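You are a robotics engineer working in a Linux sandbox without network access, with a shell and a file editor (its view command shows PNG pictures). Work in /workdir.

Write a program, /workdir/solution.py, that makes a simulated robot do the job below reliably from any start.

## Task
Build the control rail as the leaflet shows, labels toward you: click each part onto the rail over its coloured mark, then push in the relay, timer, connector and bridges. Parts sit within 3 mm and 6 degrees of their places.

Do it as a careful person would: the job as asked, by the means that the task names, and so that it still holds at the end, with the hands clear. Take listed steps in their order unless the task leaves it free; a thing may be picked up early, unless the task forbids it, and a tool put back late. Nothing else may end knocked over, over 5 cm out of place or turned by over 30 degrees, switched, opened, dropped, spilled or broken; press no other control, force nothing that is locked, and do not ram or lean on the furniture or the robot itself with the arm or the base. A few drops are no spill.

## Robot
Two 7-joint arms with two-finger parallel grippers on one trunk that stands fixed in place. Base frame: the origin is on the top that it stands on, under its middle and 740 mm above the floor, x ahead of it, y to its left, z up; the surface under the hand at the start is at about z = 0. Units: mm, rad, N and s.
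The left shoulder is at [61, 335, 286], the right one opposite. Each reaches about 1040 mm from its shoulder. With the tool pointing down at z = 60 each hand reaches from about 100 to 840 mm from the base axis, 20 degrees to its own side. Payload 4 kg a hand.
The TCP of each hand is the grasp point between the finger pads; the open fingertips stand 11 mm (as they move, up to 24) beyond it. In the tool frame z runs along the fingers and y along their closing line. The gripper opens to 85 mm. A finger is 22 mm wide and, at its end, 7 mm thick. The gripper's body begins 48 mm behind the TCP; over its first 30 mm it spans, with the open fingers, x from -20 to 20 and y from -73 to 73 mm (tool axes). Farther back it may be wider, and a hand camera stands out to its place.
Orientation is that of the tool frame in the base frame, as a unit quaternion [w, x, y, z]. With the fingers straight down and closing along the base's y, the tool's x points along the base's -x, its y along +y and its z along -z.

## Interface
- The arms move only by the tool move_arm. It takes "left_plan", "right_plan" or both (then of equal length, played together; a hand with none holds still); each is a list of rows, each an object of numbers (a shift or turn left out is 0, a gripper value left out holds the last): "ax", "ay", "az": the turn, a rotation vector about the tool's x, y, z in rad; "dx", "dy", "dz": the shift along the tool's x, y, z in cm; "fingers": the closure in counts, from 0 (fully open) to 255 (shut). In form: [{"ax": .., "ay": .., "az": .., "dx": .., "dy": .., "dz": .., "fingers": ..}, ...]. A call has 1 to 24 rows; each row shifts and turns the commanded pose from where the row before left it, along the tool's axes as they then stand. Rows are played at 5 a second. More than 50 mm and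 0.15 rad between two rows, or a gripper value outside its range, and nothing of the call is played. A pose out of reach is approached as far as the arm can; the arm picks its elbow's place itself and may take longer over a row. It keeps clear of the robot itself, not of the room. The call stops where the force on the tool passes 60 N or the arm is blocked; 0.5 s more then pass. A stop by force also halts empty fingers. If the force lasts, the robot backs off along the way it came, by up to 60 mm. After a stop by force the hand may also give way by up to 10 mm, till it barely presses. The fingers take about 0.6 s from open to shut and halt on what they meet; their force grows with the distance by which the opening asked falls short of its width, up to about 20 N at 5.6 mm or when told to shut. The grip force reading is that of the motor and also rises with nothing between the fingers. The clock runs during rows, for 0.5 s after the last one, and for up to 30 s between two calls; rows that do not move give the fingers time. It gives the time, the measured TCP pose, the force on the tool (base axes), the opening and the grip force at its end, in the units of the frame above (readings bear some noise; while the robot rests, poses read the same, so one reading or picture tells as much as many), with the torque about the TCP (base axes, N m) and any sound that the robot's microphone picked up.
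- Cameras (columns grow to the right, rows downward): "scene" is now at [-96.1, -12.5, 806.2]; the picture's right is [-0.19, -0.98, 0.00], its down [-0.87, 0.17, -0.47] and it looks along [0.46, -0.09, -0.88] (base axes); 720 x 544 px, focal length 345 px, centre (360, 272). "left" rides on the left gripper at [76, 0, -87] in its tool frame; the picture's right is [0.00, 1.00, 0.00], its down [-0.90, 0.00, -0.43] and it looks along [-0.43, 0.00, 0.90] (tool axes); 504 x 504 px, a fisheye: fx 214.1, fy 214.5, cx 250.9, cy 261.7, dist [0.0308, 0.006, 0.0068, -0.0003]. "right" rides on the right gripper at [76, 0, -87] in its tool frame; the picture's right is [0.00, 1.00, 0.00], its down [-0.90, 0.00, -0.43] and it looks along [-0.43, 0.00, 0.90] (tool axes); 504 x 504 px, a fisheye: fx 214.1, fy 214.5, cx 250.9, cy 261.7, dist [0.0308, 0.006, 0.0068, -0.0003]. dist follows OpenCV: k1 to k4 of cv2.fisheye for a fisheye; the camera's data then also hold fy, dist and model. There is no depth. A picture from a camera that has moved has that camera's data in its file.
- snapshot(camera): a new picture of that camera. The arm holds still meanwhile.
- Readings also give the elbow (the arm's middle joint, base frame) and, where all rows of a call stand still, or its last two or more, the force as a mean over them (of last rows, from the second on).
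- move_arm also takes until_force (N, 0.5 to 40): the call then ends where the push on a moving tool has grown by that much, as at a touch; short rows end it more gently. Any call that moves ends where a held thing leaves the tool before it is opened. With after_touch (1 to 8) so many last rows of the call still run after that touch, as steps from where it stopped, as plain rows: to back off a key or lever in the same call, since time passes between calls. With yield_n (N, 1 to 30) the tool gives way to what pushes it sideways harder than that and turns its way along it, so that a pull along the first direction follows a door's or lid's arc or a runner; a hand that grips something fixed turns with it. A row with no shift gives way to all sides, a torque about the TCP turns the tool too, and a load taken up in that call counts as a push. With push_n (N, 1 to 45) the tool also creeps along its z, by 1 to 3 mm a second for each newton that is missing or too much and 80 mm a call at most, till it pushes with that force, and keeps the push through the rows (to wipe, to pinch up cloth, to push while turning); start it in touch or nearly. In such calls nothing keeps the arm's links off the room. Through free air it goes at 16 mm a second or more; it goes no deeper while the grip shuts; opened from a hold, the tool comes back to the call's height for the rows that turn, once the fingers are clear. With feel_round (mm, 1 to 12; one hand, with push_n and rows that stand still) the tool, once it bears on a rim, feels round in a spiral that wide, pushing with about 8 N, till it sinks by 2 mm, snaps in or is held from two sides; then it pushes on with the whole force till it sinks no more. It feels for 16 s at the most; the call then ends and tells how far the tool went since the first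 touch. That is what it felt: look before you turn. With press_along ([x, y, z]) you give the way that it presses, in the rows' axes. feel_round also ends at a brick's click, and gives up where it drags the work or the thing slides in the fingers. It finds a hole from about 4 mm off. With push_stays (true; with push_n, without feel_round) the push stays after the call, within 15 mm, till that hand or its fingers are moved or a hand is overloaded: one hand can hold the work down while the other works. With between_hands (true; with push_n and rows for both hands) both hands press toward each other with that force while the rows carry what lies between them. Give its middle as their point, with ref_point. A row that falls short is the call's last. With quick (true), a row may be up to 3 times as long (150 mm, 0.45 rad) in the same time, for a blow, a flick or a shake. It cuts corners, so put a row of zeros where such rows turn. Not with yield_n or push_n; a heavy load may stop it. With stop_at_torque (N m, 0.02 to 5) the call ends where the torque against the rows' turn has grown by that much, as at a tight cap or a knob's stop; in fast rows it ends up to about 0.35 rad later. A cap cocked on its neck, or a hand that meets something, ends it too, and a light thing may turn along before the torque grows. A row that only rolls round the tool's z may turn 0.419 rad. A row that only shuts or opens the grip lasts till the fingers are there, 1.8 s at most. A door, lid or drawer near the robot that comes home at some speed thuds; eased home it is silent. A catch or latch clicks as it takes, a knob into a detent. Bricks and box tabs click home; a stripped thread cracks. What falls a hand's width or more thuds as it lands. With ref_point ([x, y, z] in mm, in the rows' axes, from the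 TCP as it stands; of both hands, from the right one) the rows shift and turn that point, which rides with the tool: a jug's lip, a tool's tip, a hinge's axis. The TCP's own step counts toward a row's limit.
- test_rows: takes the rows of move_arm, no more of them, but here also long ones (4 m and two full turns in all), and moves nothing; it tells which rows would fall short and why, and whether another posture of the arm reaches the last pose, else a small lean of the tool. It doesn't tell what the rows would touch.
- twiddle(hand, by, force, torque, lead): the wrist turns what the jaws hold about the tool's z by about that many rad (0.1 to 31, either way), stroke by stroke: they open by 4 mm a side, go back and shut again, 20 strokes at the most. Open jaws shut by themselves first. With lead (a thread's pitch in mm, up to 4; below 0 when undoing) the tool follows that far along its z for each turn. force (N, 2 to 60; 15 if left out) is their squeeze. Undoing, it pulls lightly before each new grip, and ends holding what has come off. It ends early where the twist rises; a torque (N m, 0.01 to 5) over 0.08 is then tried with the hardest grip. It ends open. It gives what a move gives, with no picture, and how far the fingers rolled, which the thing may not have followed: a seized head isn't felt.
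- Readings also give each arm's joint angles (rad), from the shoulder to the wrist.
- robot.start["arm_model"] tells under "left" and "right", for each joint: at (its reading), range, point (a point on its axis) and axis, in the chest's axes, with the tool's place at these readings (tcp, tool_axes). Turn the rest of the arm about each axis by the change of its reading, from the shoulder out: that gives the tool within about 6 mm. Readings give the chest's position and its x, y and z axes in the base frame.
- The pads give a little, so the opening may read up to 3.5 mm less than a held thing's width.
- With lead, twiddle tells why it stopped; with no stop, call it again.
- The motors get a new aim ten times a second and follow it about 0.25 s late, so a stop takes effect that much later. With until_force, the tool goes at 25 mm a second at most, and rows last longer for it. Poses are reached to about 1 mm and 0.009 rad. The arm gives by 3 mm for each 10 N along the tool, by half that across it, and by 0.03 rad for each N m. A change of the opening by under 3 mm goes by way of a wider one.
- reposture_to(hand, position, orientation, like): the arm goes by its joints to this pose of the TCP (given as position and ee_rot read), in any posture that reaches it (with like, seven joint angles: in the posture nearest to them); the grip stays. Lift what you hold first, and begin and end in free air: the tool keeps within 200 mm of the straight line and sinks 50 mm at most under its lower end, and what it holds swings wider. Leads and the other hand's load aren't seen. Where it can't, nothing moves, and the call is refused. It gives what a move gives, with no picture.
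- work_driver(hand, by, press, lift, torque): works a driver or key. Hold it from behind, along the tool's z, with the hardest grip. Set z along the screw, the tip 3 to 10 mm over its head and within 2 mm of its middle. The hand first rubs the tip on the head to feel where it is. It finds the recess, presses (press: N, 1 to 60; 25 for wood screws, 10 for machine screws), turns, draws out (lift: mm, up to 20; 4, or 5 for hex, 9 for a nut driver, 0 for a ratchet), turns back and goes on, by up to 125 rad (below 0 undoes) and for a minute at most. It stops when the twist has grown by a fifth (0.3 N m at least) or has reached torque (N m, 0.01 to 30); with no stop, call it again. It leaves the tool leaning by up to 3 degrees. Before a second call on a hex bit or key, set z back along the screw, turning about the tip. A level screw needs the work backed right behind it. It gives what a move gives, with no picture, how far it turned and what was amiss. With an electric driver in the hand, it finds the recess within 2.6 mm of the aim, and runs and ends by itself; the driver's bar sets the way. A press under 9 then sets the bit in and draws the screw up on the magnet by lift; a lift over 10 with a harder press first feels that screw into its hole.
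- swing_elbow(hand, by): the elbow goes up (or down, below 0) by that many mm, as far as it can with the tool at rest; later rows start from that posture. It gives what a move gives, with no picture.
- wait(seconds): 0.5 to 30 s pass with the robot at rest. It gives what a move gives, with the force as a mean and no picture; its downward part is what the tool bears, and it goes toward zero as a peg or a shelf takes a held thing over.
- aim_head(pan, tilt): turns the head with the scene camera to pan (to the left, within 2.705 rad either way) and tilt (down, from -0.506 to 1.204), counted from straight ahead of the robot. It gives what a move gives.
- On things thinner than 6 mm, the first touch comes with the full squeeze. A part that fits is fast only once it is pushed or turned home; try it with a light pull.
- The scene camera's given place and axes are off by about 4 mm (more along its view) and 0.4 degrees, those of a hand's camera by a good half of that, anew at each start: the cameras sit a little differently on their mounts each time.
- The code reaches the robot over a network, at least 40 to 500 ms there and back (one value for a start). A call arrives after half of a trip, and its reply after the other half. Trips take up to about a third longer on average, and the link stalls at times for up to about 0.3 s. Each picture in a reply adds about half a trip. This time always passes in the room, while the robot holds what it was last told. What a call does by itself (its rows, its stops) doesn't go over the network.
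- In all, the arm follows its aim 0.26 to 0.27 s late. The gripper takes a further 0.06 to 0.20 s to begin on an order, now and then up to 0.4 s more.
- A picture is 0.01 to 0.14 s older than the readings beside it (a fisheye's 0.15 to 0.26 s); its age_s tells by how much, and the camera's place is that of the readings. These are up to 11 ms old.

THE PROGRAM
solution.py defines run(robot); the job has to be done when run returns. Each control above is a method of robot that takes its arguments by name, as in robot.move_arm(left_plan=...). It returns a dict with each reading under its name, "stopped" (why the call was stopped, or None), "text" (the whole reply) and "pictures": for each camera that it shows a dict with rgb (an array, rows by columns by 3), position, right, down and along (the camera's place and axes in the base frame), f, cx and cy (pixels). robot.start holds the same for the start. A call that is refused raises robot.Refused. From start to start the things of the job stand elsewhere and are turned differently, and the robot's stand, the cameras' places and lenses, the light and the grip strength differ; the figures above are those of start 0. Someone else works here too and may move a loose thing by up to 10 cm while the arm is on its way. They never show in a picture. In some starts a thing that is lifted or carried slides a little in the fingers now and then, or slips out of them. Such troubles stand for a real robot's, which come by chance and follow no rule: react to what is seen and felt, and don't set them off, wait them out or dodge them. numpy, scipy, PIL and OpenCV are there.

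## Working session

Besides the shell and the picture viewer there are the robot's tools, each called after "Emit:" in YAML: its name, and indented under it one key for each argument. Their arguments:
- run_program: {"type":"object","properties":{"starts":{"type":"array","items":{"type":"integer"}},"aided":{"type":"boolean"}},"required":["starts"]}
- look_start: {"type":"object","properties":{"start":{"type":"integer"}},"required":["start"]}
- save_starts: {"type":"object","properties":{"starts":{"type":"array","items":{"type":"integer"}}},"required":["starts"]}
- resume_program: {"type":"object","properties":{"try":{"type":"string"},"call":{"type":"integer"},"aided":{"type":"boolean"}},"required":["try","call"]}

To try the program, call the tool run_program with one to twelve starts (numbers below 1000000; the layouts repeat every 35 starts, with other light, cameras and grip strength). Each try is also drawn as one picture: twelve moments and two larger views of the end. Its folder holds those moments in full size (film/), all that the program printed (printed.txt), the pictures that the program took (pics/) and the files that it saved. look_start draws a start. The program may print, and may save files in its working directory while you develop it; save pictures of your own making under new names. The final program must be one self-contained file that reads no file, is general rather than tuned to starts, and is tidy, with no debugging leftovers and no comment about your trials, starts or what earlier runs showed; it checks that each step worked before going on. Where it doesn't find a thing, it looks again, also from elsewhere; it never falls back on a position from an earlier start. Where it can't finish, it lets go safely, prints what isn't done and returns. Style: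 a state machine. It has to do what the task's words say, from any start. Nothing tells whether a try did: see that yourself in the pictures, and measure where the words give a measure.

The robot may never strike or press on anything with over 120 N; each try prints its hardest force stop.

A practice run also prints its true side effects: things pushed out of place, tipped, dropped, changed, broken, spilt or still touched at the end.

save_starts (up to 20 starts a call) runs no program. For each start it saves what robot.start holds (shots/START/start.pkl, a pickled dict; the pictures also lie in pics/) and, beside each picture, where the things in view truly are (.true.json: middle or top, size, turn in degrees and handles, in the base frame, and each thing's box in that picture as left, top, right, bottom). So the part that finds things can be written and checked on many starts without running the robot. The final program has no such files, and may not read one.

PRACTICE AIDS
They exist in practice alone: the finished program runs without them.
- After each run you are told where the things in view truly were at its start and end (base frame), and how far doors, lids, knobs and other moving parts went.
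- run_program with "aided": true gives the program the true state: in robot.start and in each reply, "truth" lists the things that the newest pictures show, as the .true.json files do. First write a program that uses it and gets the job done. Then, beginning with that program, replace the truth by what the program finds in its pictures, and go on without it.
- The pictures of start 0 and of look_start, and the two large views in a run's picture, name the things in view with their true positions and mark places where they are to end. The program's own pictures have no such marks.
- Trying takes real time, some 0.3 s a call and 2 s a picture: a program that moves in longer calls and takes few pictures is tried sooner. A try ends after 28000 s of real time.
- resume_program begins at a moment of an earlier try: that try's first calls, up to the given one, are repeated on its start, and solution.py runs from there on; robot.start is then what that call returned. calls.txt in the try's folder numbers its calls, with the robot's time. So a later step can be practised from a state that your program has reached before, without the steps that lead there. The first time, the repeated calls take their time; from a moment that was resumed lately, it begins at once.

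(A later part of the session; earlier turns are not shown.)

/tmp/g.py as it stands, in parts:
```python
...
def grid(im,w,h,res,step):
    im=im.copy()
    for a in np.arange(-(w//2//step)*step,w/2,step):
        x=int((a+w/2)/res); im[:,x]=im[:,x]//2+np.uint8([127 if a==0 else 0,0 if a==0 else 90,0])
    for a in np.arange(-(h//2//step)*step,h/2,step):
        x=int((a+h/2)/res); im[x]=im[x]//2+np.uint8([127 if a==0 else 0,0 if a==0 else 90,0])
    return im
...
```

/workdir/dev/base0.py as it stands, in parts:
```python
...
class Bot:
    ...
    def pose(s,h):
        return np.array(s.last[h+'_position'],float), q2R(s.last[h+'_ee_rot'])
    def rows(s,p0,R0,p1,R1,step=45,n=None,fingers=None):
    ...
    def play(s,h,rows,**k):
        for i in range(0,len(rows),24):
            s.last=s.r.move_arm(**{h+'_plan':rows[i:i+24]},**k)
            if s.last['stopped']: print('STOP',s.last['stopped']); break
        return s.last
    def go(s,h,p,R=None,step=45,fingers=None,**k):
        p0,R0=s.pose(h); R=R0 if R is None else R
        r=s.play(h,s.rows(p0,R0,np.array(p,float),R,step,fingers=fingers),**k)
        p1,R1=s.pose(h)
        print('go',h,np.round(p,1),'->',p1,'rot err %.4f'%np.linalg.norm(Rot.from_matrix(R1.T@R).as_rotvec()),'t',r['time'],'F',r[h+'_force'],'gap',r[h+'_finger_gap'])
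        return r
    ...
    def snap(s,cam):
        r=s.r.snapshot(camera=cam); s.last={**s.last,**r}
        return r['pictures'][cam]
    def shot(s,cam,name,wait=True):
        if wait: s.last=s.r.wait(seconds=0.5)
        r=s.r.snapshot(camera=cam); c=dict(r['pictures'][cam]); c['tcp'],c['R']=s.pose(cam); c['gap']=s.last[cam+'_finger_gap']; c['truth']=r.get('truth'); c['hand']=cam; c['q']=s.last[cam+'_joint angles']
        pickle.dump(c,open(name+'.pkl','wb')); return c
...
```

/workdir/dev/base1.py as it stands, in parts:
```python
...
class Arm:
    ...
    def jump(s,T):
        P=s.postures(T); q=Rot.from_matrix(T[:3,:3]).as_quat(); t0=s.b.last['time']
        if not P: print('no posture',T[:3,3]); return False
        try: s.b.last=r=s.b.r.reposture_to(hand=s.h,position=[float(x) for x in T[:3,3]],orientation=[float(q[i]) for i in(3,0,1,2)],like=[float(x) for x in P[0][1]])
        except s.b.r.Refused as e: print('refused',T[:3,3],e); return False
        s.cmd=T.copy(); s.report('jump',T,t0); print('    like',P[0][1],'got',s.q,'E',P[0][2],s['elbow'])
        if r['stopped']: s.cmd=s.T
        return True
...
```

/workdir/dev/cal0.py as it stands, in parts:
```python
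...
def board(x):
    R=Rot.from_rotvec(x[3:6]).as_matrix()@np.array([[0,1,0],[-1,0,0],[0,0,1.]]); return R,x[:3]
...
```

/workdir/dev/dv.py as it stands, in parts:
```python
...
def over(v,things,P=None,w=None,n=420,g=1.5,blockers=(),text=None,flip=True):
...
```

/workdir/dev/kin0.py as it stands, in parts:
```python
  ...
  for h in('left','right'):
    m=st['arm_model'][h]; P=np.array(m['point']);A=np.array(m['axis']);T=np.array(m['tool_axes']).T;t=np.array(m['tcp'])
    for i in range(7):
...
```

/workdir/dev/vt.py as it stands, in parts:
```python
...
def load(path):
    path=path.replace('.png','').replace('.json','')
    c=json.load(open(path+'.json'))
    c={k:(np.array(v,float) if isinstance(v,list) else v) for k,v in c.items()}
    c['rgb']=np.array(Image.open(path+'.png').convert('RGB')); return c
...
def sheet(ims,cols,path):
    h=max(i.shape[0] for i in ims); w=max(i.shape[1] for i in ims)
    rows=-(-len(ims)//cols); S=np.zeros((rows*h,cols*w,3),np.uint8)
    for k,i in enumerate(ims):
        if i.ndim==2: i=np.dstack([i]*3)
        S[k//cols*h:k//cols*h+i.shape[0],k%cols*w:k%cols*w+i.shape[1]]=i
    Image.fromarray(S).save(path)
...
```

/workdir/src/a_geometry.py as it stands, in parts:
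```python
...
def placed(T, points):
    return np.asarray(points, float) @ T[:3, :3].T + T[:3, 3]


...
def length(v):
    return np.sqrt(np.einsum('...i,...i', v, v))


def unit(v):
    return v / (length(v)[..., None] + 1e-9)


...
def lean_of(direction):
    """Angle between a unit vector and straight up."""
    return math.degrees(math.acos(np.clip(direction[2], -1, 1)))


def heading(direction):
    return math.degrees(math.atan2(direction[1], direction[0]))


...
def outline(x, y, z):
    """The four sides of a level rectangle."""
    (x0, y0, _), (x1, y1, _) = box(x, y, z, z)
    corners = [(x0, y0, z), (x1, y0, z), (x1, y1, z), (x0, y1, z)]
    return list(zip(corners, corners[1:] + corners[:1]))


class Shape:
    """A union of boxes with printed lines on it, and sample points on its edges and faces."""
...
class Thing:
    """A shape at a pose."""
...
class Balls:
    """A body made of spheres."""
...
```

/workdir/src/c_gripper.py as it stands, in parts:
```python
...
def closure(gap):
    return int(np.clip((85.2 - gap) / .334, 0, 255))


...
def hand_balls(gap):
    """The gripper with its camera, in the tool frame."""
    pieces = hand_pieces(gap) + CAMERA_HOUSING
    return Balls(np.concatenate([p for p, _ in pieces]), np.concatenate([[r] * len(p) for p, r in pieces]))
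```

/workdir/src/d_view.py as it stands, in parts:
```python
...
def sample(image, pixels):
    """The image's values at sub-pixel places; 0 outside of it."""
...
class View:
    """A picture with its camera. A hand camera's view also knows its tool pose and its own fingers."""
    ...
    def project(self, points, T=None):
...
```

```bash
cd /workdir/src && cat > b_parts.py <<'E'


# ------------------------------------------------------------------------------- the kit's parts

BOARD_TOP, RAIL_TOP, FOOT = 11.7, 19.4, 5.7
SEAT = RAIL_TOP - FOOT
TRAY_TOP, TRAY_FLOOR = 16., 4.


def footed(width, span, top):
    """A body on the two feet that reach round the rail."""
    return [box(width, span, FOOT, top), box(width, (18.6, span / 2), 0, FOOT), box(width, (-span / 2, -18.6), 0, FOOT)]


def pocketed(width, span, floor, top, x, y):
    """A footed body with a pocket, x wide, between the limits y."""
    return footed(width, span, floor) + [
        box(width, (-span / 2, y[0]), floor, top), box(width, (y[1], span / 2), floor, top),
        box((-width / 2, -x / 2), y, floor, top), box((x / 2, width / 2), y, floor, top)]


class Kind:
    """A kind of part. holds are the boxes that may be gripped; to fit it, the first is gripped along axis."""

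    def __init__(self, name, colour, boxes, holds, axis=1, lines=(), step=3., two_way=True):
        self.name, self.colour, self.axis, self.two_way = name, colour, axis, two_way
        self.shape = Shape(boxes, lines, step)
        self.holds = [np.array(h, float) for h in holds]


def socket(name, colour):
    return Kind(name, colour, pocketed(21.8, 55.8, 20, 27.8, 16.8, (-14.9, 14.9)), [box(22, 56, 2, 28)])


def terminal(name, colour, lines):
    return Kind(name, colour, footed(11.9, 51.8, 31) + [box(11.9, 36, 31, 45.8)],
                [box(12, 36, 31, 46), box(12, 52, 2, 31)], lines=lines)


def plug(name, colour, x, y, z, axis=1):
    return Kind(name, colour, [box(x - .7, y - .7, .1, z - .4)], [box(x, y, 0, z)], axis, step=2.)


def bridge(name, colour):
    pins = [box((x - 1.7, x + 1.7), 2.4, 1.5, 11.3) for x in (-6.2, 6.2)]
    return Kind(name, colour, [box(22.3, 8.4, 11.3, 26.7)] + pins, [box(23, 9, 11, 27)], step=2.)


SUPPLY = Kind('power supply', 'white', pocketed(39.6, 55.9, 47, 55.9, 24.8, (-21.5, -10.6)), [box(40, 56, 6, 56)],
              lines=outline(34, (-4, 24), 55.9), step=4., two_way=False)
BREAKER = Kind('breaker', 'white', footed(17.8, 55.9, 39.6) + [box(17.8, 35.8, 39.6, 55.8),
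                                                               box(13.4, (-13.9, -7.5), 55.8, 62.3)],
               [box(18, 36, 40, 56), box(18, 56, 2, 40)], step=3.5, two_way=False)
BLACK_SOCKET, TEAL_SOCKET = socket('black socket', 'black'), socket('teal socket', 'teal')
GREY = terminal('grey terminal', 'grey', outline(4.6, 4.6, 45.8))
BLUE = terminal('blue terminal', 'blue', outline(4.6, 4.6, 45.8))
GREEN = terminal('green terminal', 'green', [])
END_STOP = Kind('end stop', 'black', footed(9.7, 45.8, 21.2) + [box(9.7, 29.6, 21.2, 37.5)],
                [box(10, 30, 21, 38), box(10, 46, 2, 21)])
RELAY, TIMER = plug('relay', 'orange', 16, 29, 36), plug('timer', 'yellow', 16, 29, 36)
CONNECTOR = plug('connector', 'green', 24, 10, 26)
RED_BRIDGE, BLUE_BRIDGE = bridge('red bridge', 'red'), bridge('blue bridge', 'blue')
BRIDGES = (RED_BRIDGE, BLUE_BRIDGE)

# The leaflet's steps: the rail's parts from the left, then each plug with its hosts and its seat in them.
ON_RAIL = [SUPPLY, BREAKER, BLACK_SOCKET, TEAL_SOCKET] + 4 * [GREY] + 2 * [BLUE] + 2 * [GREEN] + [END_STOP]
PLUGS = [(RELAY, (2,), (0, 0, 20)), (TIMER, (3,), (0, 0, 20)), (CONNECTOR, (0,), (0, -16.05, 47)),
         (RED_BRIDGE, (4, 5), (0, 0, 35)), (RED_BRIDGE, (6, 7), (0, 0, 35)), (BLUE_BRIDGE, (8, 9), (0, 0, 35))]
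KIT = ON_RAIL + [kind for kind, _, _ in PLUGS]
KINDS = list(dict.fromkeys(KIT))
WIDTHS = np.array([np.ptp(kind.holds[0][:, 0]) for kind in ON_RAIL])
MARKS = np.cumsum(WIDTHS + .4) - (WIDTHS + .4) / 2 - (WIDTHS + .4).sum() / 2


def board_shape():
    """The board with its rail, its own end stop and its marks, about the middle of the marks."""
    lines = []
    borders = [-106.1, 106.1] + [MARKS[i] - WIDTHS[i] / 2 - .2 for i in (2, 3, 4, 8, 10, 12)]
    for s in (-1, 1):
        lines += [((u - w / 2 + 2, s * 39.45, BOARD_TOP), (u + w / 2 - 2, s * 39.45, BOARD_TOP))
                  for u, w in zip(MARKS, WIDTHS)]
        lines += [((u, s * y, BOARD_TOP), (u, s * (y + 4), BOARD_TOP)) for u in borders for y in (22, 26, 30, 34)]
    rail = [box((-131.9, 126.9), y, RAIL_TOP - 1, RAIL_TOP) for y in ((12.5, 17.55), (-17.55, -12.5))]
    stop = [box((-116.8, -107.1), 45.6, RAIL_TOP, 34.8), box((-116.8, -107.1), 29.6, 34.8, 51)]
    return Shape([box((-152.4, 146.7), 119.55, 0, BOARD_TOP)] + rail + stop, lines, 6.)


BOARD = board_shape()
TRAY = Shape([box(206, 216, 0, TRAY_TOP)], step=8.)
SHEET = Shape([box(420, (0, 5), 0, 297)], step=12.)


class Part(Thing):
    def __init__(self, kind, T, score=0.):
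        super().__init__(kind.shape, T)
        self.kind, self.score = kind, score
E
cat > f_motion.py <<'E'


# -------------------------------------------------------------------------------------- motion

UPPER_ARM, FOREARM, HAND = 420.8, 314.4, 309.5
CRUISE = 98.    # no part of a travelling hand or its load goes lower
WRIST_TO_TOOL = np.diag([-1., -1., 1.])


class Setback(Exception):
    """A step did not go as planned."""


def chain_of_balls(a, b, radius, step=25.):
    return Balls(np.linspace(a, b, 1 + math.ceil(np.linalg.norm(np.subtract(b, a)) / step)), radius)


MAST = [Thing(Shape([box((-130, 80), 58, 40, 112)], step=0)),
        Balls([(0, 0, z) for z in (0, 15, 30)], 53.), chain_of_balls((-15, 0, 110), (-150, 0, 760), 32.),
        Balls([(-115, 0, 810)], 95.)]


def gap_to(centres, radii, obstacles, enough):
    """Least distance between a set of spheres and the obstacles, capped at enough."""
    middle = (centres.min(0) + centres.max(0)) / 2
    extent = (length(centres - middle) + radii).max()
    least = enough
    for obstacle in obstacles:
        if obstacle.distance(middle[None])[0] - extent < least:
            least = min(least, float((obstacle.distance(centres) - radii).min()))
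    return least


def zyz(M):
    return np.stack([np.arctan2(M[:, 1, 2], M[:, 0, 2]), np.arccos(np.clip(M[:, 2, 2], -1, 1)),
                     np.arctan2(M[:, 2, 1], -M[:, 2, 0])], 1)


class Arm:
    """One arm's readings, kinematics and body."""

    def __init__(self, rig, name):
        self.rig, self.name = rig, name
        left = name == 'left'
        self.shoulder = np.array([60., 330. if left else -330., 285.7])
        self.signs = np.array([-1, 1, 1, 1, 1, 1, 1] if left else [1, 1, -1, 1, -1, 1, -1])
        self.limits = np.array(rig.robot.start['arm_model'][name]['range'])
        self.column = chain_of_balls(self.shoulder * (1, 1, 0), self.shoulder, 51., 18.)
        self.mount = np.eye(4)    # how the camera sits off its given place
        self.load = None          # the held part, with its pose in the tool frame

    def read(self, key):
        return np.array(self.rig.reading[f'{self.name}_{key}'], float)

    @property
    def tool(self):
        return pose(self.read('position'), Rotation.from_quat(np.roll(self.read('ee_rot'), -1)).as_matrix())

    @property
    def joints(self):
        return self.read('joint angles')

    @property
    def gap(self):
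        return float(np.clip(self.read('finger_gap'), 0, 85))

    def links(self, joints):
        """Elbows, wrists and tool poses for rows of joint angles."""
        a = np.degrees(np.atleast_2d(joints) * self.signs).T
        upper = rot('z', a[0]) @ rot('y', a[1]) @ rot('z', a[2])
        fore = upper @ rot('y', a[3])
        T = np.tile(np.eye(4), (len(upper), 1, 1))
        T[:, :3, :3] = fore @ rot('z', a[4]) @ rot('y', a[5]) @ rot('z', a[6]) @ WRIST_TO_TOOL
        elbow = self.shoulder + UPPER_ARM * upper[:, :, 2]
        wrist = elbow + FOREARM * fore[:, :, 2]
        T[:, :3, 3] = wrist + HAND * T[:, :3, 2]
        return elbow, wrist, T

    def postures(self, T):
        """All joint angles that put the tool at T, and how awkward each of them is."""
        wrist = T[:3, 3] - HAND * T[:3, 2]
        span = float(length(wrist - self.shoulder))
        if not 240 < span < 722:
            return np.zeros((0, 7)), np.zeros(0)
        axis = (wrist - self.shoulder) / span
        along = (UPPER_ARM ** 2 - FOREARM ** 2 + span ** 2) / (2 * span)
        top = unit(UP - axis * axis[2])
        swing = np.radians(np.arange(-72., 73, 4) + 1e-3)[:, None]
        elbow = self.shoulder + along * axis + math.sqrt(UPPER_ARM ** 2 - along ** 2) * (
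            top * np.cos(swing) + np.cross(axis, top) * np.sin(swing))
        upper, fore = unit(elbow - self.shoulder), unit(wrist - elbow)
        hinge = unit(np.cross(upper, fore))
        first = zyz(np.stack([np.cross(hinge, upper), hinge, upper], 2))
        last = zyz(np.stack([np.cross(hinge, fore), hinge, fore], 1) @ T[:3, :3] @ WRIST_TO_TOOL)
        bend = np.arccos((upper * fore).sum(1))[:, None]
        both = [[angles, angles * (1, -1, 1) + (np.pi, 0, np.pi)] for angles in (first, last)]
        q = np.concatenate([np.hstack([a, bend, b]) for a, b in itertools.product(*both)]) * self.signs
        q = (q + np.pi) % (2 * np.pi) - np.pi
        room = np.minimum(q - self.limits[:, 0], self.limits[:, 1] - q).min(1)
        cost = (np.tile(abs(swing[:, 0]), 4) + .5 * abs(q[:, 2]) + .25 * q[:, 4] ** 2 + 5 * np.maximum(0, .35 - room)
                + 3 * np.maximum(0, .35 - abs(q[:, 5])) + np.maximum(0, abs(q[:, 0]) - 1.8))
        keep = room > .07
        return q[keep], cost[keep]

    def follow(self, joints, T):
        """The posture that reaches a near pose T from the given one, or None."""
        q, _ = self.postures(T)
        change = abs(q - joints).max(1, initial=0)
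        return q[change.argmin()] if len(q) and change.min() < .9 else None

    def limb(self, joints):
        """Spheres round the links down to the gripper, for rows of joint angles."""
        elbow, wrist, T = self.links(joints)
        chains = [np.linspace(self.shoulder + 0 * elbow, elbow, 10)[1:], np.linspace(elbow, wrist, 9)[1:],
                  np.linspace(wrist, T[:, :3, 3] - 150 * T[:, :3, 2], 6)[1:]]
        return np.concatenate(chains).transpose(1, 0, 2), np.repeat([56., 52., 47.], [9, 8, 5]), T

    def body(self, joints=None):
        """The whole arm above its column, roughly, as an obstacle."""
        centres, radii, T = self.limb(self.joints if joints is None else joints)
        hand = placed(T[0], [(0, 35, -55), (0, -35, -55), (0, 0, -5), (0, 0, -105), (68, 0, -110), (55, 0, -155)])
        return Balls(np.concatenate([centres[0], hand]), np.r_[radii, 44, 44, 54, 48, 32, 48])

    def hand(self, gap=None):
        """The gripper and its load as spheres in the tool frame."""
        balls = hand_balls(self.gap if gap is None else gap)
        if self.load is None:
            return balls
        corners = self.load.corners
        return Balls(np.concatenate([balls.centres, corners]), np.r_[balls.radii, np.full(len(corners), 2.)])

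    def clearance(self, joints, hand, obstacles, floor=None, enough=40.):
        """Least distance from the obstacles, and from the level floor, over rows of joint angles."""
        limbs, radii, tools = self.limb(joints)
        hands = hand.centres @ tools[:, :3, :3].transpose(0, 2, 1) + tools[:, None, :3, 3]
        least = enough if floor is None else min(enough, float((hands[..., 2] - hand.radii).min() - floor))
        least = gap_to(limbs.reshape(-1, 3), np.tile(radii, len(limbs)), obstacles, least)
        least = gap_to(limbs[:, -7:].reshape(-1, 3), np.tile(radii[-7:], len(limbs)), [self.column], least)
        for i in range(0, len(hands), 4):
            some = hands[i:i + 4]
            least = gap_to(some.reshape(-1, 3), np.tile(hand.radii, len(some)), [self.column] + obstacles, least)
        return least


def sweep(a, b):
    return np.linspace(a, b, 2 + int(abs(b - a).max() / .07))


class Rig:
    """The robot's two arms, moved clear of each other and of the room."""

    def __init__(self, robot):
        self.robot, self.reading = robot, robot.start
        self.arms = [Arm(self, 'left'), Arm(self, 'right')]
        self.room = []    # walls and other tall things

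    def other(self, arm):
        return self.arms[arm is self.arms[0]]

    def fixtures(self, arm):
        return self.room + MAST + [self.other(arm).column]

    def call(self, control, **arguments):
        try:
            self.reading = getattr(self.robot, control)(**arguments)
        except self.robot.Refused as refusal:
            raise Setback(f'{control} was refused: {refusal}')
        return self.reading

    def look(self, arm):
        picture = self.robot.snapshot(camera=arm.name)['pictures'][arm.name]
        bodies = MAST + [a.column for a in self.arms] + [self.other(arm).body()]
        view = View(picture, arm.mount, arm.tool, arm.gap, bodies)
        view.arm = arm
        return view

    def best_posture(self, arm, T, hand, margin=10., near=None):
        """A good posture for the pose T that is clear of the fixtures, and its cost; or None."""
        q, cost = arm.postures(T)
        fixtures = self.fixtures(arm)
        if not len(q) or gap_to(placed(T, hand.centres), hand.radii, fixtures + [arm.column], margin) < margin:
            return None
        cost = cost + .12 * abs(q - (arm.joints if near is None else near)).max(1)
        for i in np.argsort(cost)[[0, *range(1, min(len(q), 36), 3)]]:
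            centres, radii, _ = arm.limb(q[i])
            if gap_to(centres[0], radii, fixtures, margin + 8) >= margin + 8:
                return q[i], cost[i]
        return None

    def route(self, arm, goal, obstacles):
        """Postures that lead to the goal along straight lines in the joints, or None."""
        start, hand = arm.joints, arm.hand()
        floor = CRUISE - 15
        need = min([15.] + [arm.clearance(q, hand, obstacles, floor) - 3 for q in (start, goal)])
        stops = [start, goal]
        for t, (q2, q4) in itertools.product((0, .5, 1), ((.45, 1.55), (.05, 1.95), (-.2, 1.8))):
            blend = start + t * (goal - start)
            stops.append(np.array([blend[0] * (1 - .3 * (abs(blend[0]) > 1.6)), q2, 0, q4, 0, np.pi - q2 - q4, blend[6]]))
        stops += [q - (0, lift, 0, lift / 3, 0, -lift, 0) for q in (start, goal) for lift in (.12, .3)]
        random = np.random.default_rng(0)
        stops += [start + random.random() * (goal - start) + random.normal((0, -.2, 0, 0, 0, 0, 0), .35) for _ in range(16)]
        stops = stops[:2] + [q for q in np.clip(stops[2:], arm.limits[:, 0] + .1, arm.limits[:, 1] - .1)]
        known = {}

        def passable(leg):
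            if leg not in known:
                path = sweep(stops[leg[0]], stops[leg[1]])
                known[leg] = all(arm.clearance(q, hand, obstacles, floor, need) >= need for q in (path[-1], path[::4], path))
            return known[leg]

        duration = abs(np.array(stops)[:, None] - np.array(stops)).max(2) + .5
        ways = [(0, *via, 1) for n in range(3) for via in itertools.permutations(range(2, len(stops)), n)]
        for way in sorted(ways, key=lambda w: sum(duration[leg] for leg in zip(w, w[1:]))):
            legs = list(zip(way, way[1:]))
            if all(passable(leg) for leg in [legs[0], legs[-1]] + legs):
                return [stops[i] for i in way]
        return None

    def make_way(self, arm, postures):
        """Folds the other arm away if it stands near any of these postures."""
        other = self.other(arm)

        def distance(joints):
            return arm.clearance(postures, arm.hand(), [other.body(joints)], enough=200.) if False else gap_to(
                *swept, [other.body(joints)], 200.)

        bodies = [arm.body(q) for q in postures]
        swept = np.concatenate([b.centres for b in bodies]), np.concatenate([b.radii for b in bodies])
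        if distance(other.joints) > 45:
            return
        roll, turn = other.joints[6], other.joints[0]
        parks = [np.array([q1, q2, 0, q4, 0, np.pi - q2 - q4, roll])
                 for q1 in np.arange(-2.8, 2.9, .4) for q2, q4 in ((-.2, 2.05), (.15, 1.75))]
        obstacles = self.fixtures(other)
        parks = [q for q in parks if other.clearance(q, other.hand(), obstacles) > 20]
        for park in sorted(parks, key=lambda q: 2 * abs(q[0] - turn) + abs(q[0]) - min(distance(q), 130) / 12)[:6]:
            way = distance(park) > 20 and self.route(other, park, obstacles + [arm.body()])
            if way:
                return self.run_route(other, way)

    def run_route(self, arm, way, T=None):
        for a, b in zip(way, way[1:]):
            path = arm.links(sweep(a, b))[2][:, :3, 3]
            stray = length(path - np.linspace(path[0], path[-1], len(path))).max()
            sag = min(path[0, 2], path[-1, 2]) - path[:, 2].min()
            pieces = 1 + int(math.sqrt(max(stray / 130, sag / 25)))
            for i, q in enumerate(np.linspace(a, b, pieces + 1)[1:], 1):
                target = T if T is not None and b is way[-1] and i == pieces else arm.links(q)[2][0]
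                reply = self.call('reposture_to', hand=arm.name, position=target[:3, 3].tolist(), like=q.tolist(),
                                  orientation=np.roll(Rotation.from_matrix(target[:3, :3]).as_quat(), 1).tolist())
                if reply['stopped']:
                    raise Setback(f'the {arm.name} arm was stopped: {reply["stopped"]}')

    def travel(self, arm, T, joints=None, then=(), beside=False):
        """Takes the tool to T through free air. then are postures that will follow; with beside,
        the other arm stays where it is."""
        if joints is None:
            found = self.best_posture(arm, T, arm.hand())
            if not found:
                raise Setback(f'the {arm.name} arm cannot reach {T[:3, 3].round()}')
            joints = found[0]
        fixtures = self.fixtures(arm)
        if not beside:
            way = self.route(arm, joints, fixtures) or [arm.joints, joints]
            self.make_way(arm, [q for a, b in zip(way, way[1:]) for q in sweep(a, b)[::2]] + [joints, *then])
        way = self.route(arm, joints, fixtures + [self.other(arm).body()])
        if not way:
            raise Setback(f'the {arm.name} arm finds no way to {T[:3, 3].round()}')
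        self.run_route(arm, way, T)

    def shift(self, arm, move, turn=np.zeros(3), step=30., rest=0, gap=None, **options):
        """Moves the tool in a straight line by a shift and a rotation vector (rad), both in base axes."""
        R = arm.tool[:3, :3]
        n = max(1, math.ceil(length(np.asarray(move, float)) / step), math.ceil(length(turn) / .12))
        twist = R.T @ turn / n
        rows = []
        for _ in range(n):
            rows.append(dict(zip(('dx', 'dy', 'dz', 'ax', 'ay', 'az'), np.r_[R.T @ move / n / 10, twist].tolist())))
            R = R @ Rotation.from_rotvec(twist).as_matrix()
        if gap is not None:
            rows[0]['fingers'] = closure(gap)
        rows += [{'dz': 0.}] * rest
        for i in range(0, len(rows), 24):
            reply = self.call('move_arm', **{f'{arm.name}_plan': rows[i:i + 24]}, **options)
            if reply['stopped']:
                break
        return reply

    def glide(self, arm, T, gain=1., **options):
        """Moves the tool in a straight line toward T. Tells whether nothing stopped it."""
        now = arm.tool
        turn = Rotation.from_matrix(T[:3, :3] @ now[:3, :3].T).as_rotvec()
        reply = self.shift(arm, gain * (T[:3, 3] - now[:3, 3]), gain * turn, **options)
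        return not reply['stopped'] and 'out of reach' not in reply['text']

    def grip(self, arm, gap):
        return self.call('move_arm', **{f'{arm.name}_plan': [{'fingers': closure(gap)}]})

    def rest(self, arm):
        """Lets the arm come to rest, as it has to for a picture."""
        return self.shift(arm, np.zeros(3))
E
python3 - <<'E'
s=open('/workdir/src/f_motion.py').read()
s=s.replace("""            return arm.clearance(postures, arm.hand(), [other.body(joints)], enough=200.) if False else gap_to(
                *swept, [other.body(joints)], 200.)
""","""            return gap_to(*swept, [other.body(joints)], 200.)
""")
open('/workdir/src/f_motion.py','w').write(s)
E
cat > e_room.py <<'E'


# ---------------------------------------------------------------------------- finding the room

def seen_from_above(view, xs, ys, z):
    """The logarithm of the picture's colours on a level grid, and where the picture covers it."""
    pixels = view.project(grid(xs, ys, z))
    return np.log(sample(view.rgb, pixels).astype(np.float32) + 4), sample(view.free, pixels) > 0


def find_board(view):
    """The board's rough pose: the orange rectangle of the right size that stands out most."""
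    xs, ys = np.arange(-50, 650, 3.), np.arange(-600, 600, 3.)
    colours, _ = seen_from_above(view, xs, ys, BOARD_TOP)
    orange = (colours[..., 0] - colours[..., 1] > .4) & (colours[..., 1] - colours[..., 2] > .4)
    rim = np.zeros((121, 121), np.float32)
    rim[36:85, 6:115], rim[40:81, 10:111], rim[47:74, 21:100] = -.5, 1, -.2
    best = (0, None)
    for yaw in range(-30, 31, 2):
        kernel = cv2.warpAffine(rim, cv2.getRotationMatrix2D((60, 60), yaw, 1), rim.shape)
        response = cv2.filter2D(orange.astype(np.float32), -1, kernel) / (rim > 0).sum()
        i, j = np.unravel_index(response.argmax(), response.shape)
        best = max(best, (response[i, j], pose((xs[i], ys[j], 0), rot('z', yaw - 90))), key=lambda b: b[0])
    return best[1] @ pose(-BOARD.middle * (1, 1, 0)) if best[0] > .3 else None


def find_table(view, board):
    """The table's limits in x and y. Its grey is cooler than all that surrounds it."""
    x, y = board[:2, 3]
    xs, ys = np.arange(-450, 1050, 3.), np.arange(y - 900, y + 900, 3.)
    colours, covered = seen_from_above(view, xs, ys, 0)
    warmth = np.where(covered, cv2.GaussianBlur(colours[..., 0] - colours[..., 2], (0, 0), 1.2), np.nan)

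    def border(image, places, sign, allowed):
        rise = np.nan_to_num(np.clip(sign * (image[6:] - image[:-6]), -.1, .1)).mean(1)
        return places[3:-3][np.where(allowed[3:-3], np.convolve(rise, np.ones(5), 'same'), -1).argmax()]

    across, along = warmth[:, abs(ys - y) < 600], warmth[abs(xs - x) < 400].T
    return np.array([(border(across, xs, -1, xs < -40), border(across, xs, 1, xs > x + 250)),
                     (border(along, ys, -1, ys < y - 450), border(along, ys, 1, ys > y + 450))])


def find_leaflet(view, board, table):
    """The leaflet's pose, from its bright lower edge behind the board."""
    places = np.arange(board[0, 3] + 70, table[0, 1] - 60, 3.)
    along = np.arange(table[1, 0] + 50, table[1, 1] - 50, 5.)
    best = (-1, None)
    for yaw in np.arange(-15, 15.1, 1):
        points = grid(places, along)
        points[..., 0] -= math.tan(math.radians(yaw)) * (points[..., 1] - board[1, 3])
        bright = np.log(sample(view.rgb, view.project(points)).mean(-1).astype(np.float32) + 4)
        rise = np.clip(np.maximum(bright[4:-1], bright[5:]) - bright[:-5], 0, .5) - .15
        response = cv2.blur(rise, (84, 1), borderType=cv2.BORDER_CONSTANT)
        i, j = np.unravel_index(response.argmax(), response.shape)
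        best = max(best, (response[i, j], pose(points[i + 2, j], rot('z', yaw - 90) @ rot('x', -28.5))), key=lambda b: b[0])
    return best[1]


def find_trays(view, board):
    """The poses of the two dark trays."""
    xs, ys = np.arange(-100, 700, 4.), np.arange(board[1, 3] - 620, board[1, 3] + 620, 4.)
    colours, _ = seen_from_above(view, xs, ys, TRAY_TOP)
    bright = colours.mean(-1)
    dark = np.clip((np.median(bright) - bright - .15) / .2, 0, 1).astype(np.float32)
    dark *= colours[..., 0] - colours[..., 2] < np.median(colours[..., 0] - colours[..., 2]) + .1
    response = 1.6 * cv2.blur(dark, (52, 54)) - .75 * cv2.blur(dark, (60, 62))
    trays = []
    for _ in range(2):
        i, j = np.unravel_index(response.argmax(), response.shape)
        trays.append(pose((xs[i], ys[j], 0), board[:3, :3]))
        response[:, abs(ys - ys[j]) < 220] = -1
    return trays
E
cd ../dev; cat >> dv.py <<'E'
def truths(s):
    T={}
    for c in ['scene','left','right']:
        for t in json.load(open(f'/workdir/shots/{s%35}/pics/000_{c}.true.json'))['things']: T[(t['name'],tuple(t['centre']))]=t
    return list(T.values())
def start(s): return pickle.load(open('/workdir/shots/%d/start.pkl'%s,'rb'))
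E
cat > /tmp/a.py <<'E'
exec(open('/workdir/dev/dv.py').read())
ims=[]
for s in range(35):
    t0=time.time(); v=View(start(s)['pictures']['scene']); B=find_board(v); tb=find_table(v,B); L=find_leaflet(v,B,tb); tr=find_trays(v,B)
    B2,sb=fit(BOARD,B,[v],reach=(4,2)); L2,sl=fit(SHEET,L,[v],freedom=np.eye(6)[[0,1,4,5]],reach=(10,5,3)); tr=[fit(TRAY,T,[v],reach=(6,3)) for T in tr]
    print(s,'B %d %d %.1f %.2f'%(*B2[:2,3],heading(B2[:3,1]),sb),'T',(tb-B2[:2,3:]).round().ravel().astype(int),'L %d %d %.0f %.1f %.2f d%.0f'%(*(L2[:2,3]-B2[:2,3]),heading(L2[:3,1]),lean_of(L2[:3,2]),sl,length(L2[:2,3]-L[:2,3])),*['| %d %d %.0f %.2f'%(*(T[:2,3]-B2[:2,3]),heading(T[:3,1]),x) for T,x in sorted(tr,key=lambda t:t[0][1,3])])
    if s in(0,8,31): ims.append(over(v,[Thing(BOARD,B2),Thing(SHEET,L2)]+[Thing(TRAY,T) for T,_ in tr],B2[:3,3]+[100,0,0],380,600,1.2))
print(time.time()-t0)
sheet(ims,3,'/workdir/v/a.png')
E
python3 /tmp/a.py | sed 's/  */ /g'
```

```text
0 B 315 -70 0.4 0.75 T [-373 434 -620 622] L 206 7 4 38.4 0.66 d8 | 33 -289 0 0.52 | 29 293 1 0.48
1 B 302 -77 0.4 0.74 T [-369 426 -615 615] L 175 -45 1 31.2 0.69 d5 | 32 -287 -0 0.39 | 30 293 1 0.46
2 B 205 31 -0.4 0.70 T [-371 433 -616 629] L 209 53 -2 34.9 0.66 d7 | 31 -289 -0 0.57 | 31 286 1 0.46
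3 B 319 -73 -0.1 0.75 T [-371 436 -619 626] L 174 13 -1 36.5 0.67 d9 | 20 -281 1 0.52 | 32 293 0 0.51
4 B 319 124 -0.3 0.75 T [-373 434 -622 623] L 187 -42 -0 40.4 0.70 d14 | 44 -278 -5 0.60 | 32 295 0 0.50
5 B 313 -172 0.5 0.78 T [-374 466 -628 620] L 191 -87 -3 37.7 0.79 d6 | 32 -290 0 0.62 | 28 294 0 0.48
6 B 312 -163 -0.4 0.80 T [-369 699 -607 623] L 191 -3 3 28.5 0.47 d7 | 29 -252 -3 0.40 | 32 292 0 0.53
7 B 307 -176 0.0 0.78 T [-374 433 -618 624] L 200 -129 7 32.3 0.49 d3 | 30 -290 -0 0.56 | 31 294 0 0.50
8 B 315 -168 0.5 0.81 T [-370 431 -618 621] L 192 52 2 34.8 0.71 d6 | 38 -283 -1 0.55 | 28 292 1 0.47
9 B 312 -79 -0.0 0.81 T [-370 434 -619 614] L 205 1 5 27.6 0.54 d11 | 31 -288 -0 0.54 | 30 291 1 0.47
10 B 310 -73 0.3 0.75 T [-370 431 -616 623] L 175 6 0 33.3 0.67 d6 | 47 -273 -3 0.46 | 30 293 0 0.43
11 B 305 -181 -0.6 0.75 T [-371 721 -623 622] L 201 -10 -1 31.6 0.56 d9 | 26 -291 -1 0.55 | 34 293 -0 0.47
12 B 321 -74 0.1 0.73 T [-375 438 -628 626] L 229 -52 -0 14.7 0.55 d20 | 32 -292 0 0.74 | 30 295 0 0.68
13 B 309 -71 0.1 0.78 T [-369 435 -616 623] L 184 8 3 27.9 0.62 d7 | 32 -285 3 0.57 | 30 292 0 0.48
14 B 307 21 -0.2 0.68 T [-376 434 -625 626] L 186 -9 7 39.2 0.57 d13 | 24 -296 3 0.57 | 31 295 0 0.51
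15 B 319 -75 0.2 0.76 T [-370 434 -617 619] L 178 -8 -5 32.6 0.68 d2 | 32 -288 -0 0.55 | 28 291 1 0.43
16 B 310 -21 0.1 0.79 T [-373 722 -618 621] L 201 -27 4 28.4 0.53 d8 | 30 -288 0 0.54 | 30 293 0 0.55
17 B 303 -70 0.2 0.81 T [-370 425 -616 623] L 199 47 4 28.4 0.50 d2 | 31 -288 -0 0.49 | 30 295 -0 0.53
18 B 297 121 0.1 0.76 T [-370 425 -616 617] L 208 -75 3 33.2 0.67 d4 | 28 -274 -1 0.46 | 28 293 -0 0.41
19 B 303 -177 0.1 0.76 T [-369 429 -620 619] L 170 2 1 34.1 0.61 d5 | 31 -289 -1 0.50 | 29 293 0 0.41
20 B 311 -173 0.4 0.77 T [-371 433 -618 621] L 214 10 4 32.5 0.50 d1 | 31 -289 0 0.52 | 29 293 1 0.46
21 B 314 31 -0.0 0.72 T [-368 427 -610 617] L 164 -58 1 31.7 0.67 d5 | 32 -285 0 0.49 | 26 291 1 0.45
22 B 305 -175 0.4 0.75 T [-368 709 -616 617] L 190 -32 0 32.7 0.76 d5 | 44 -321 4 0.37 | 27 291 2 0.44
23 B 310 -172 -0.2 0.79 T [-374 433 -617 619] L 169 -16 5 35.2 0.78 d3 | 28 -289 -0 0.56 | 31 292 -1 0.49
24 B 311 -84 -0.1 0.79 T [-374 436 -626 625] L 193 -2 -6 35.9 0.55 d10 | 30 -291 -0 0.71 | 31 293 -0 0.60
25 B 309 -70 0.3 0.80 T [-373 431 -617 622] L 195 37 -2 34.6 0.59 d6 | 31 -288 0 0.50 | 29 293 1 0.58
26 B 310 -75 0.0 0.74 T [-371 430 -614 622] L 207 -61 3 35.3 0.69 d8 | 30 -286 -1 0.45 | 31 293 -0 0.44
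27 B 313 -76 -0.0 0.73 T [-371 436 -619 623] L 183 27 -5 34.8 0.68 d8 | 29 -287 -0 0.50 | 28 292 -0 0.51
28 B 309 -170 -0.4 0.75 T [-373 434 -615 627] L 191 -8 -2 35.2 0.63 d5 | 31 -288 0 0.44 | 32 294 0 0.55
29 B 306 -171 0.2 0.78 T [-370 428 -615 618] L 203 108 -4 32.4 0.73 d4 | 31 -288 1 0.47 | 30 290 -1 0.47
30 B 251 172 0.1 0.72 T [-372 432 -616 620] L 178 -5 -0 34.7 0.67 d8 | 33 -288 0 0.54 | 64 295 -0 0.39
31 B 314 83 0.3 0.76 T [-374 463 -621 630] L 192 64 -4 39.9 0.67 d14 | 54 -285 -1 0.69 | 29 297 1 0.71
32 B 305 -23 0.2 0.77 T [-369 714 -610 614] L 210 31 4 27.7 0.57 d7 | -25 -278 -5 0.53 | 30 294 0 0.53
33 B 307 -73 -0.3 0.74 T [-370 428 -613 623] L 201 8 -3 32.7 0.68 d5 | 29 -285 -1 0.42 | 30 291 -1 0.47
34 B 312 -79 -0.4 0.78 T [-369 435 -617 622] L 184 3 -0 31.8 0.63 d1 | 29 -288 -0 0.50 | 32 292 -0 0.51
0.8771543502807617
```

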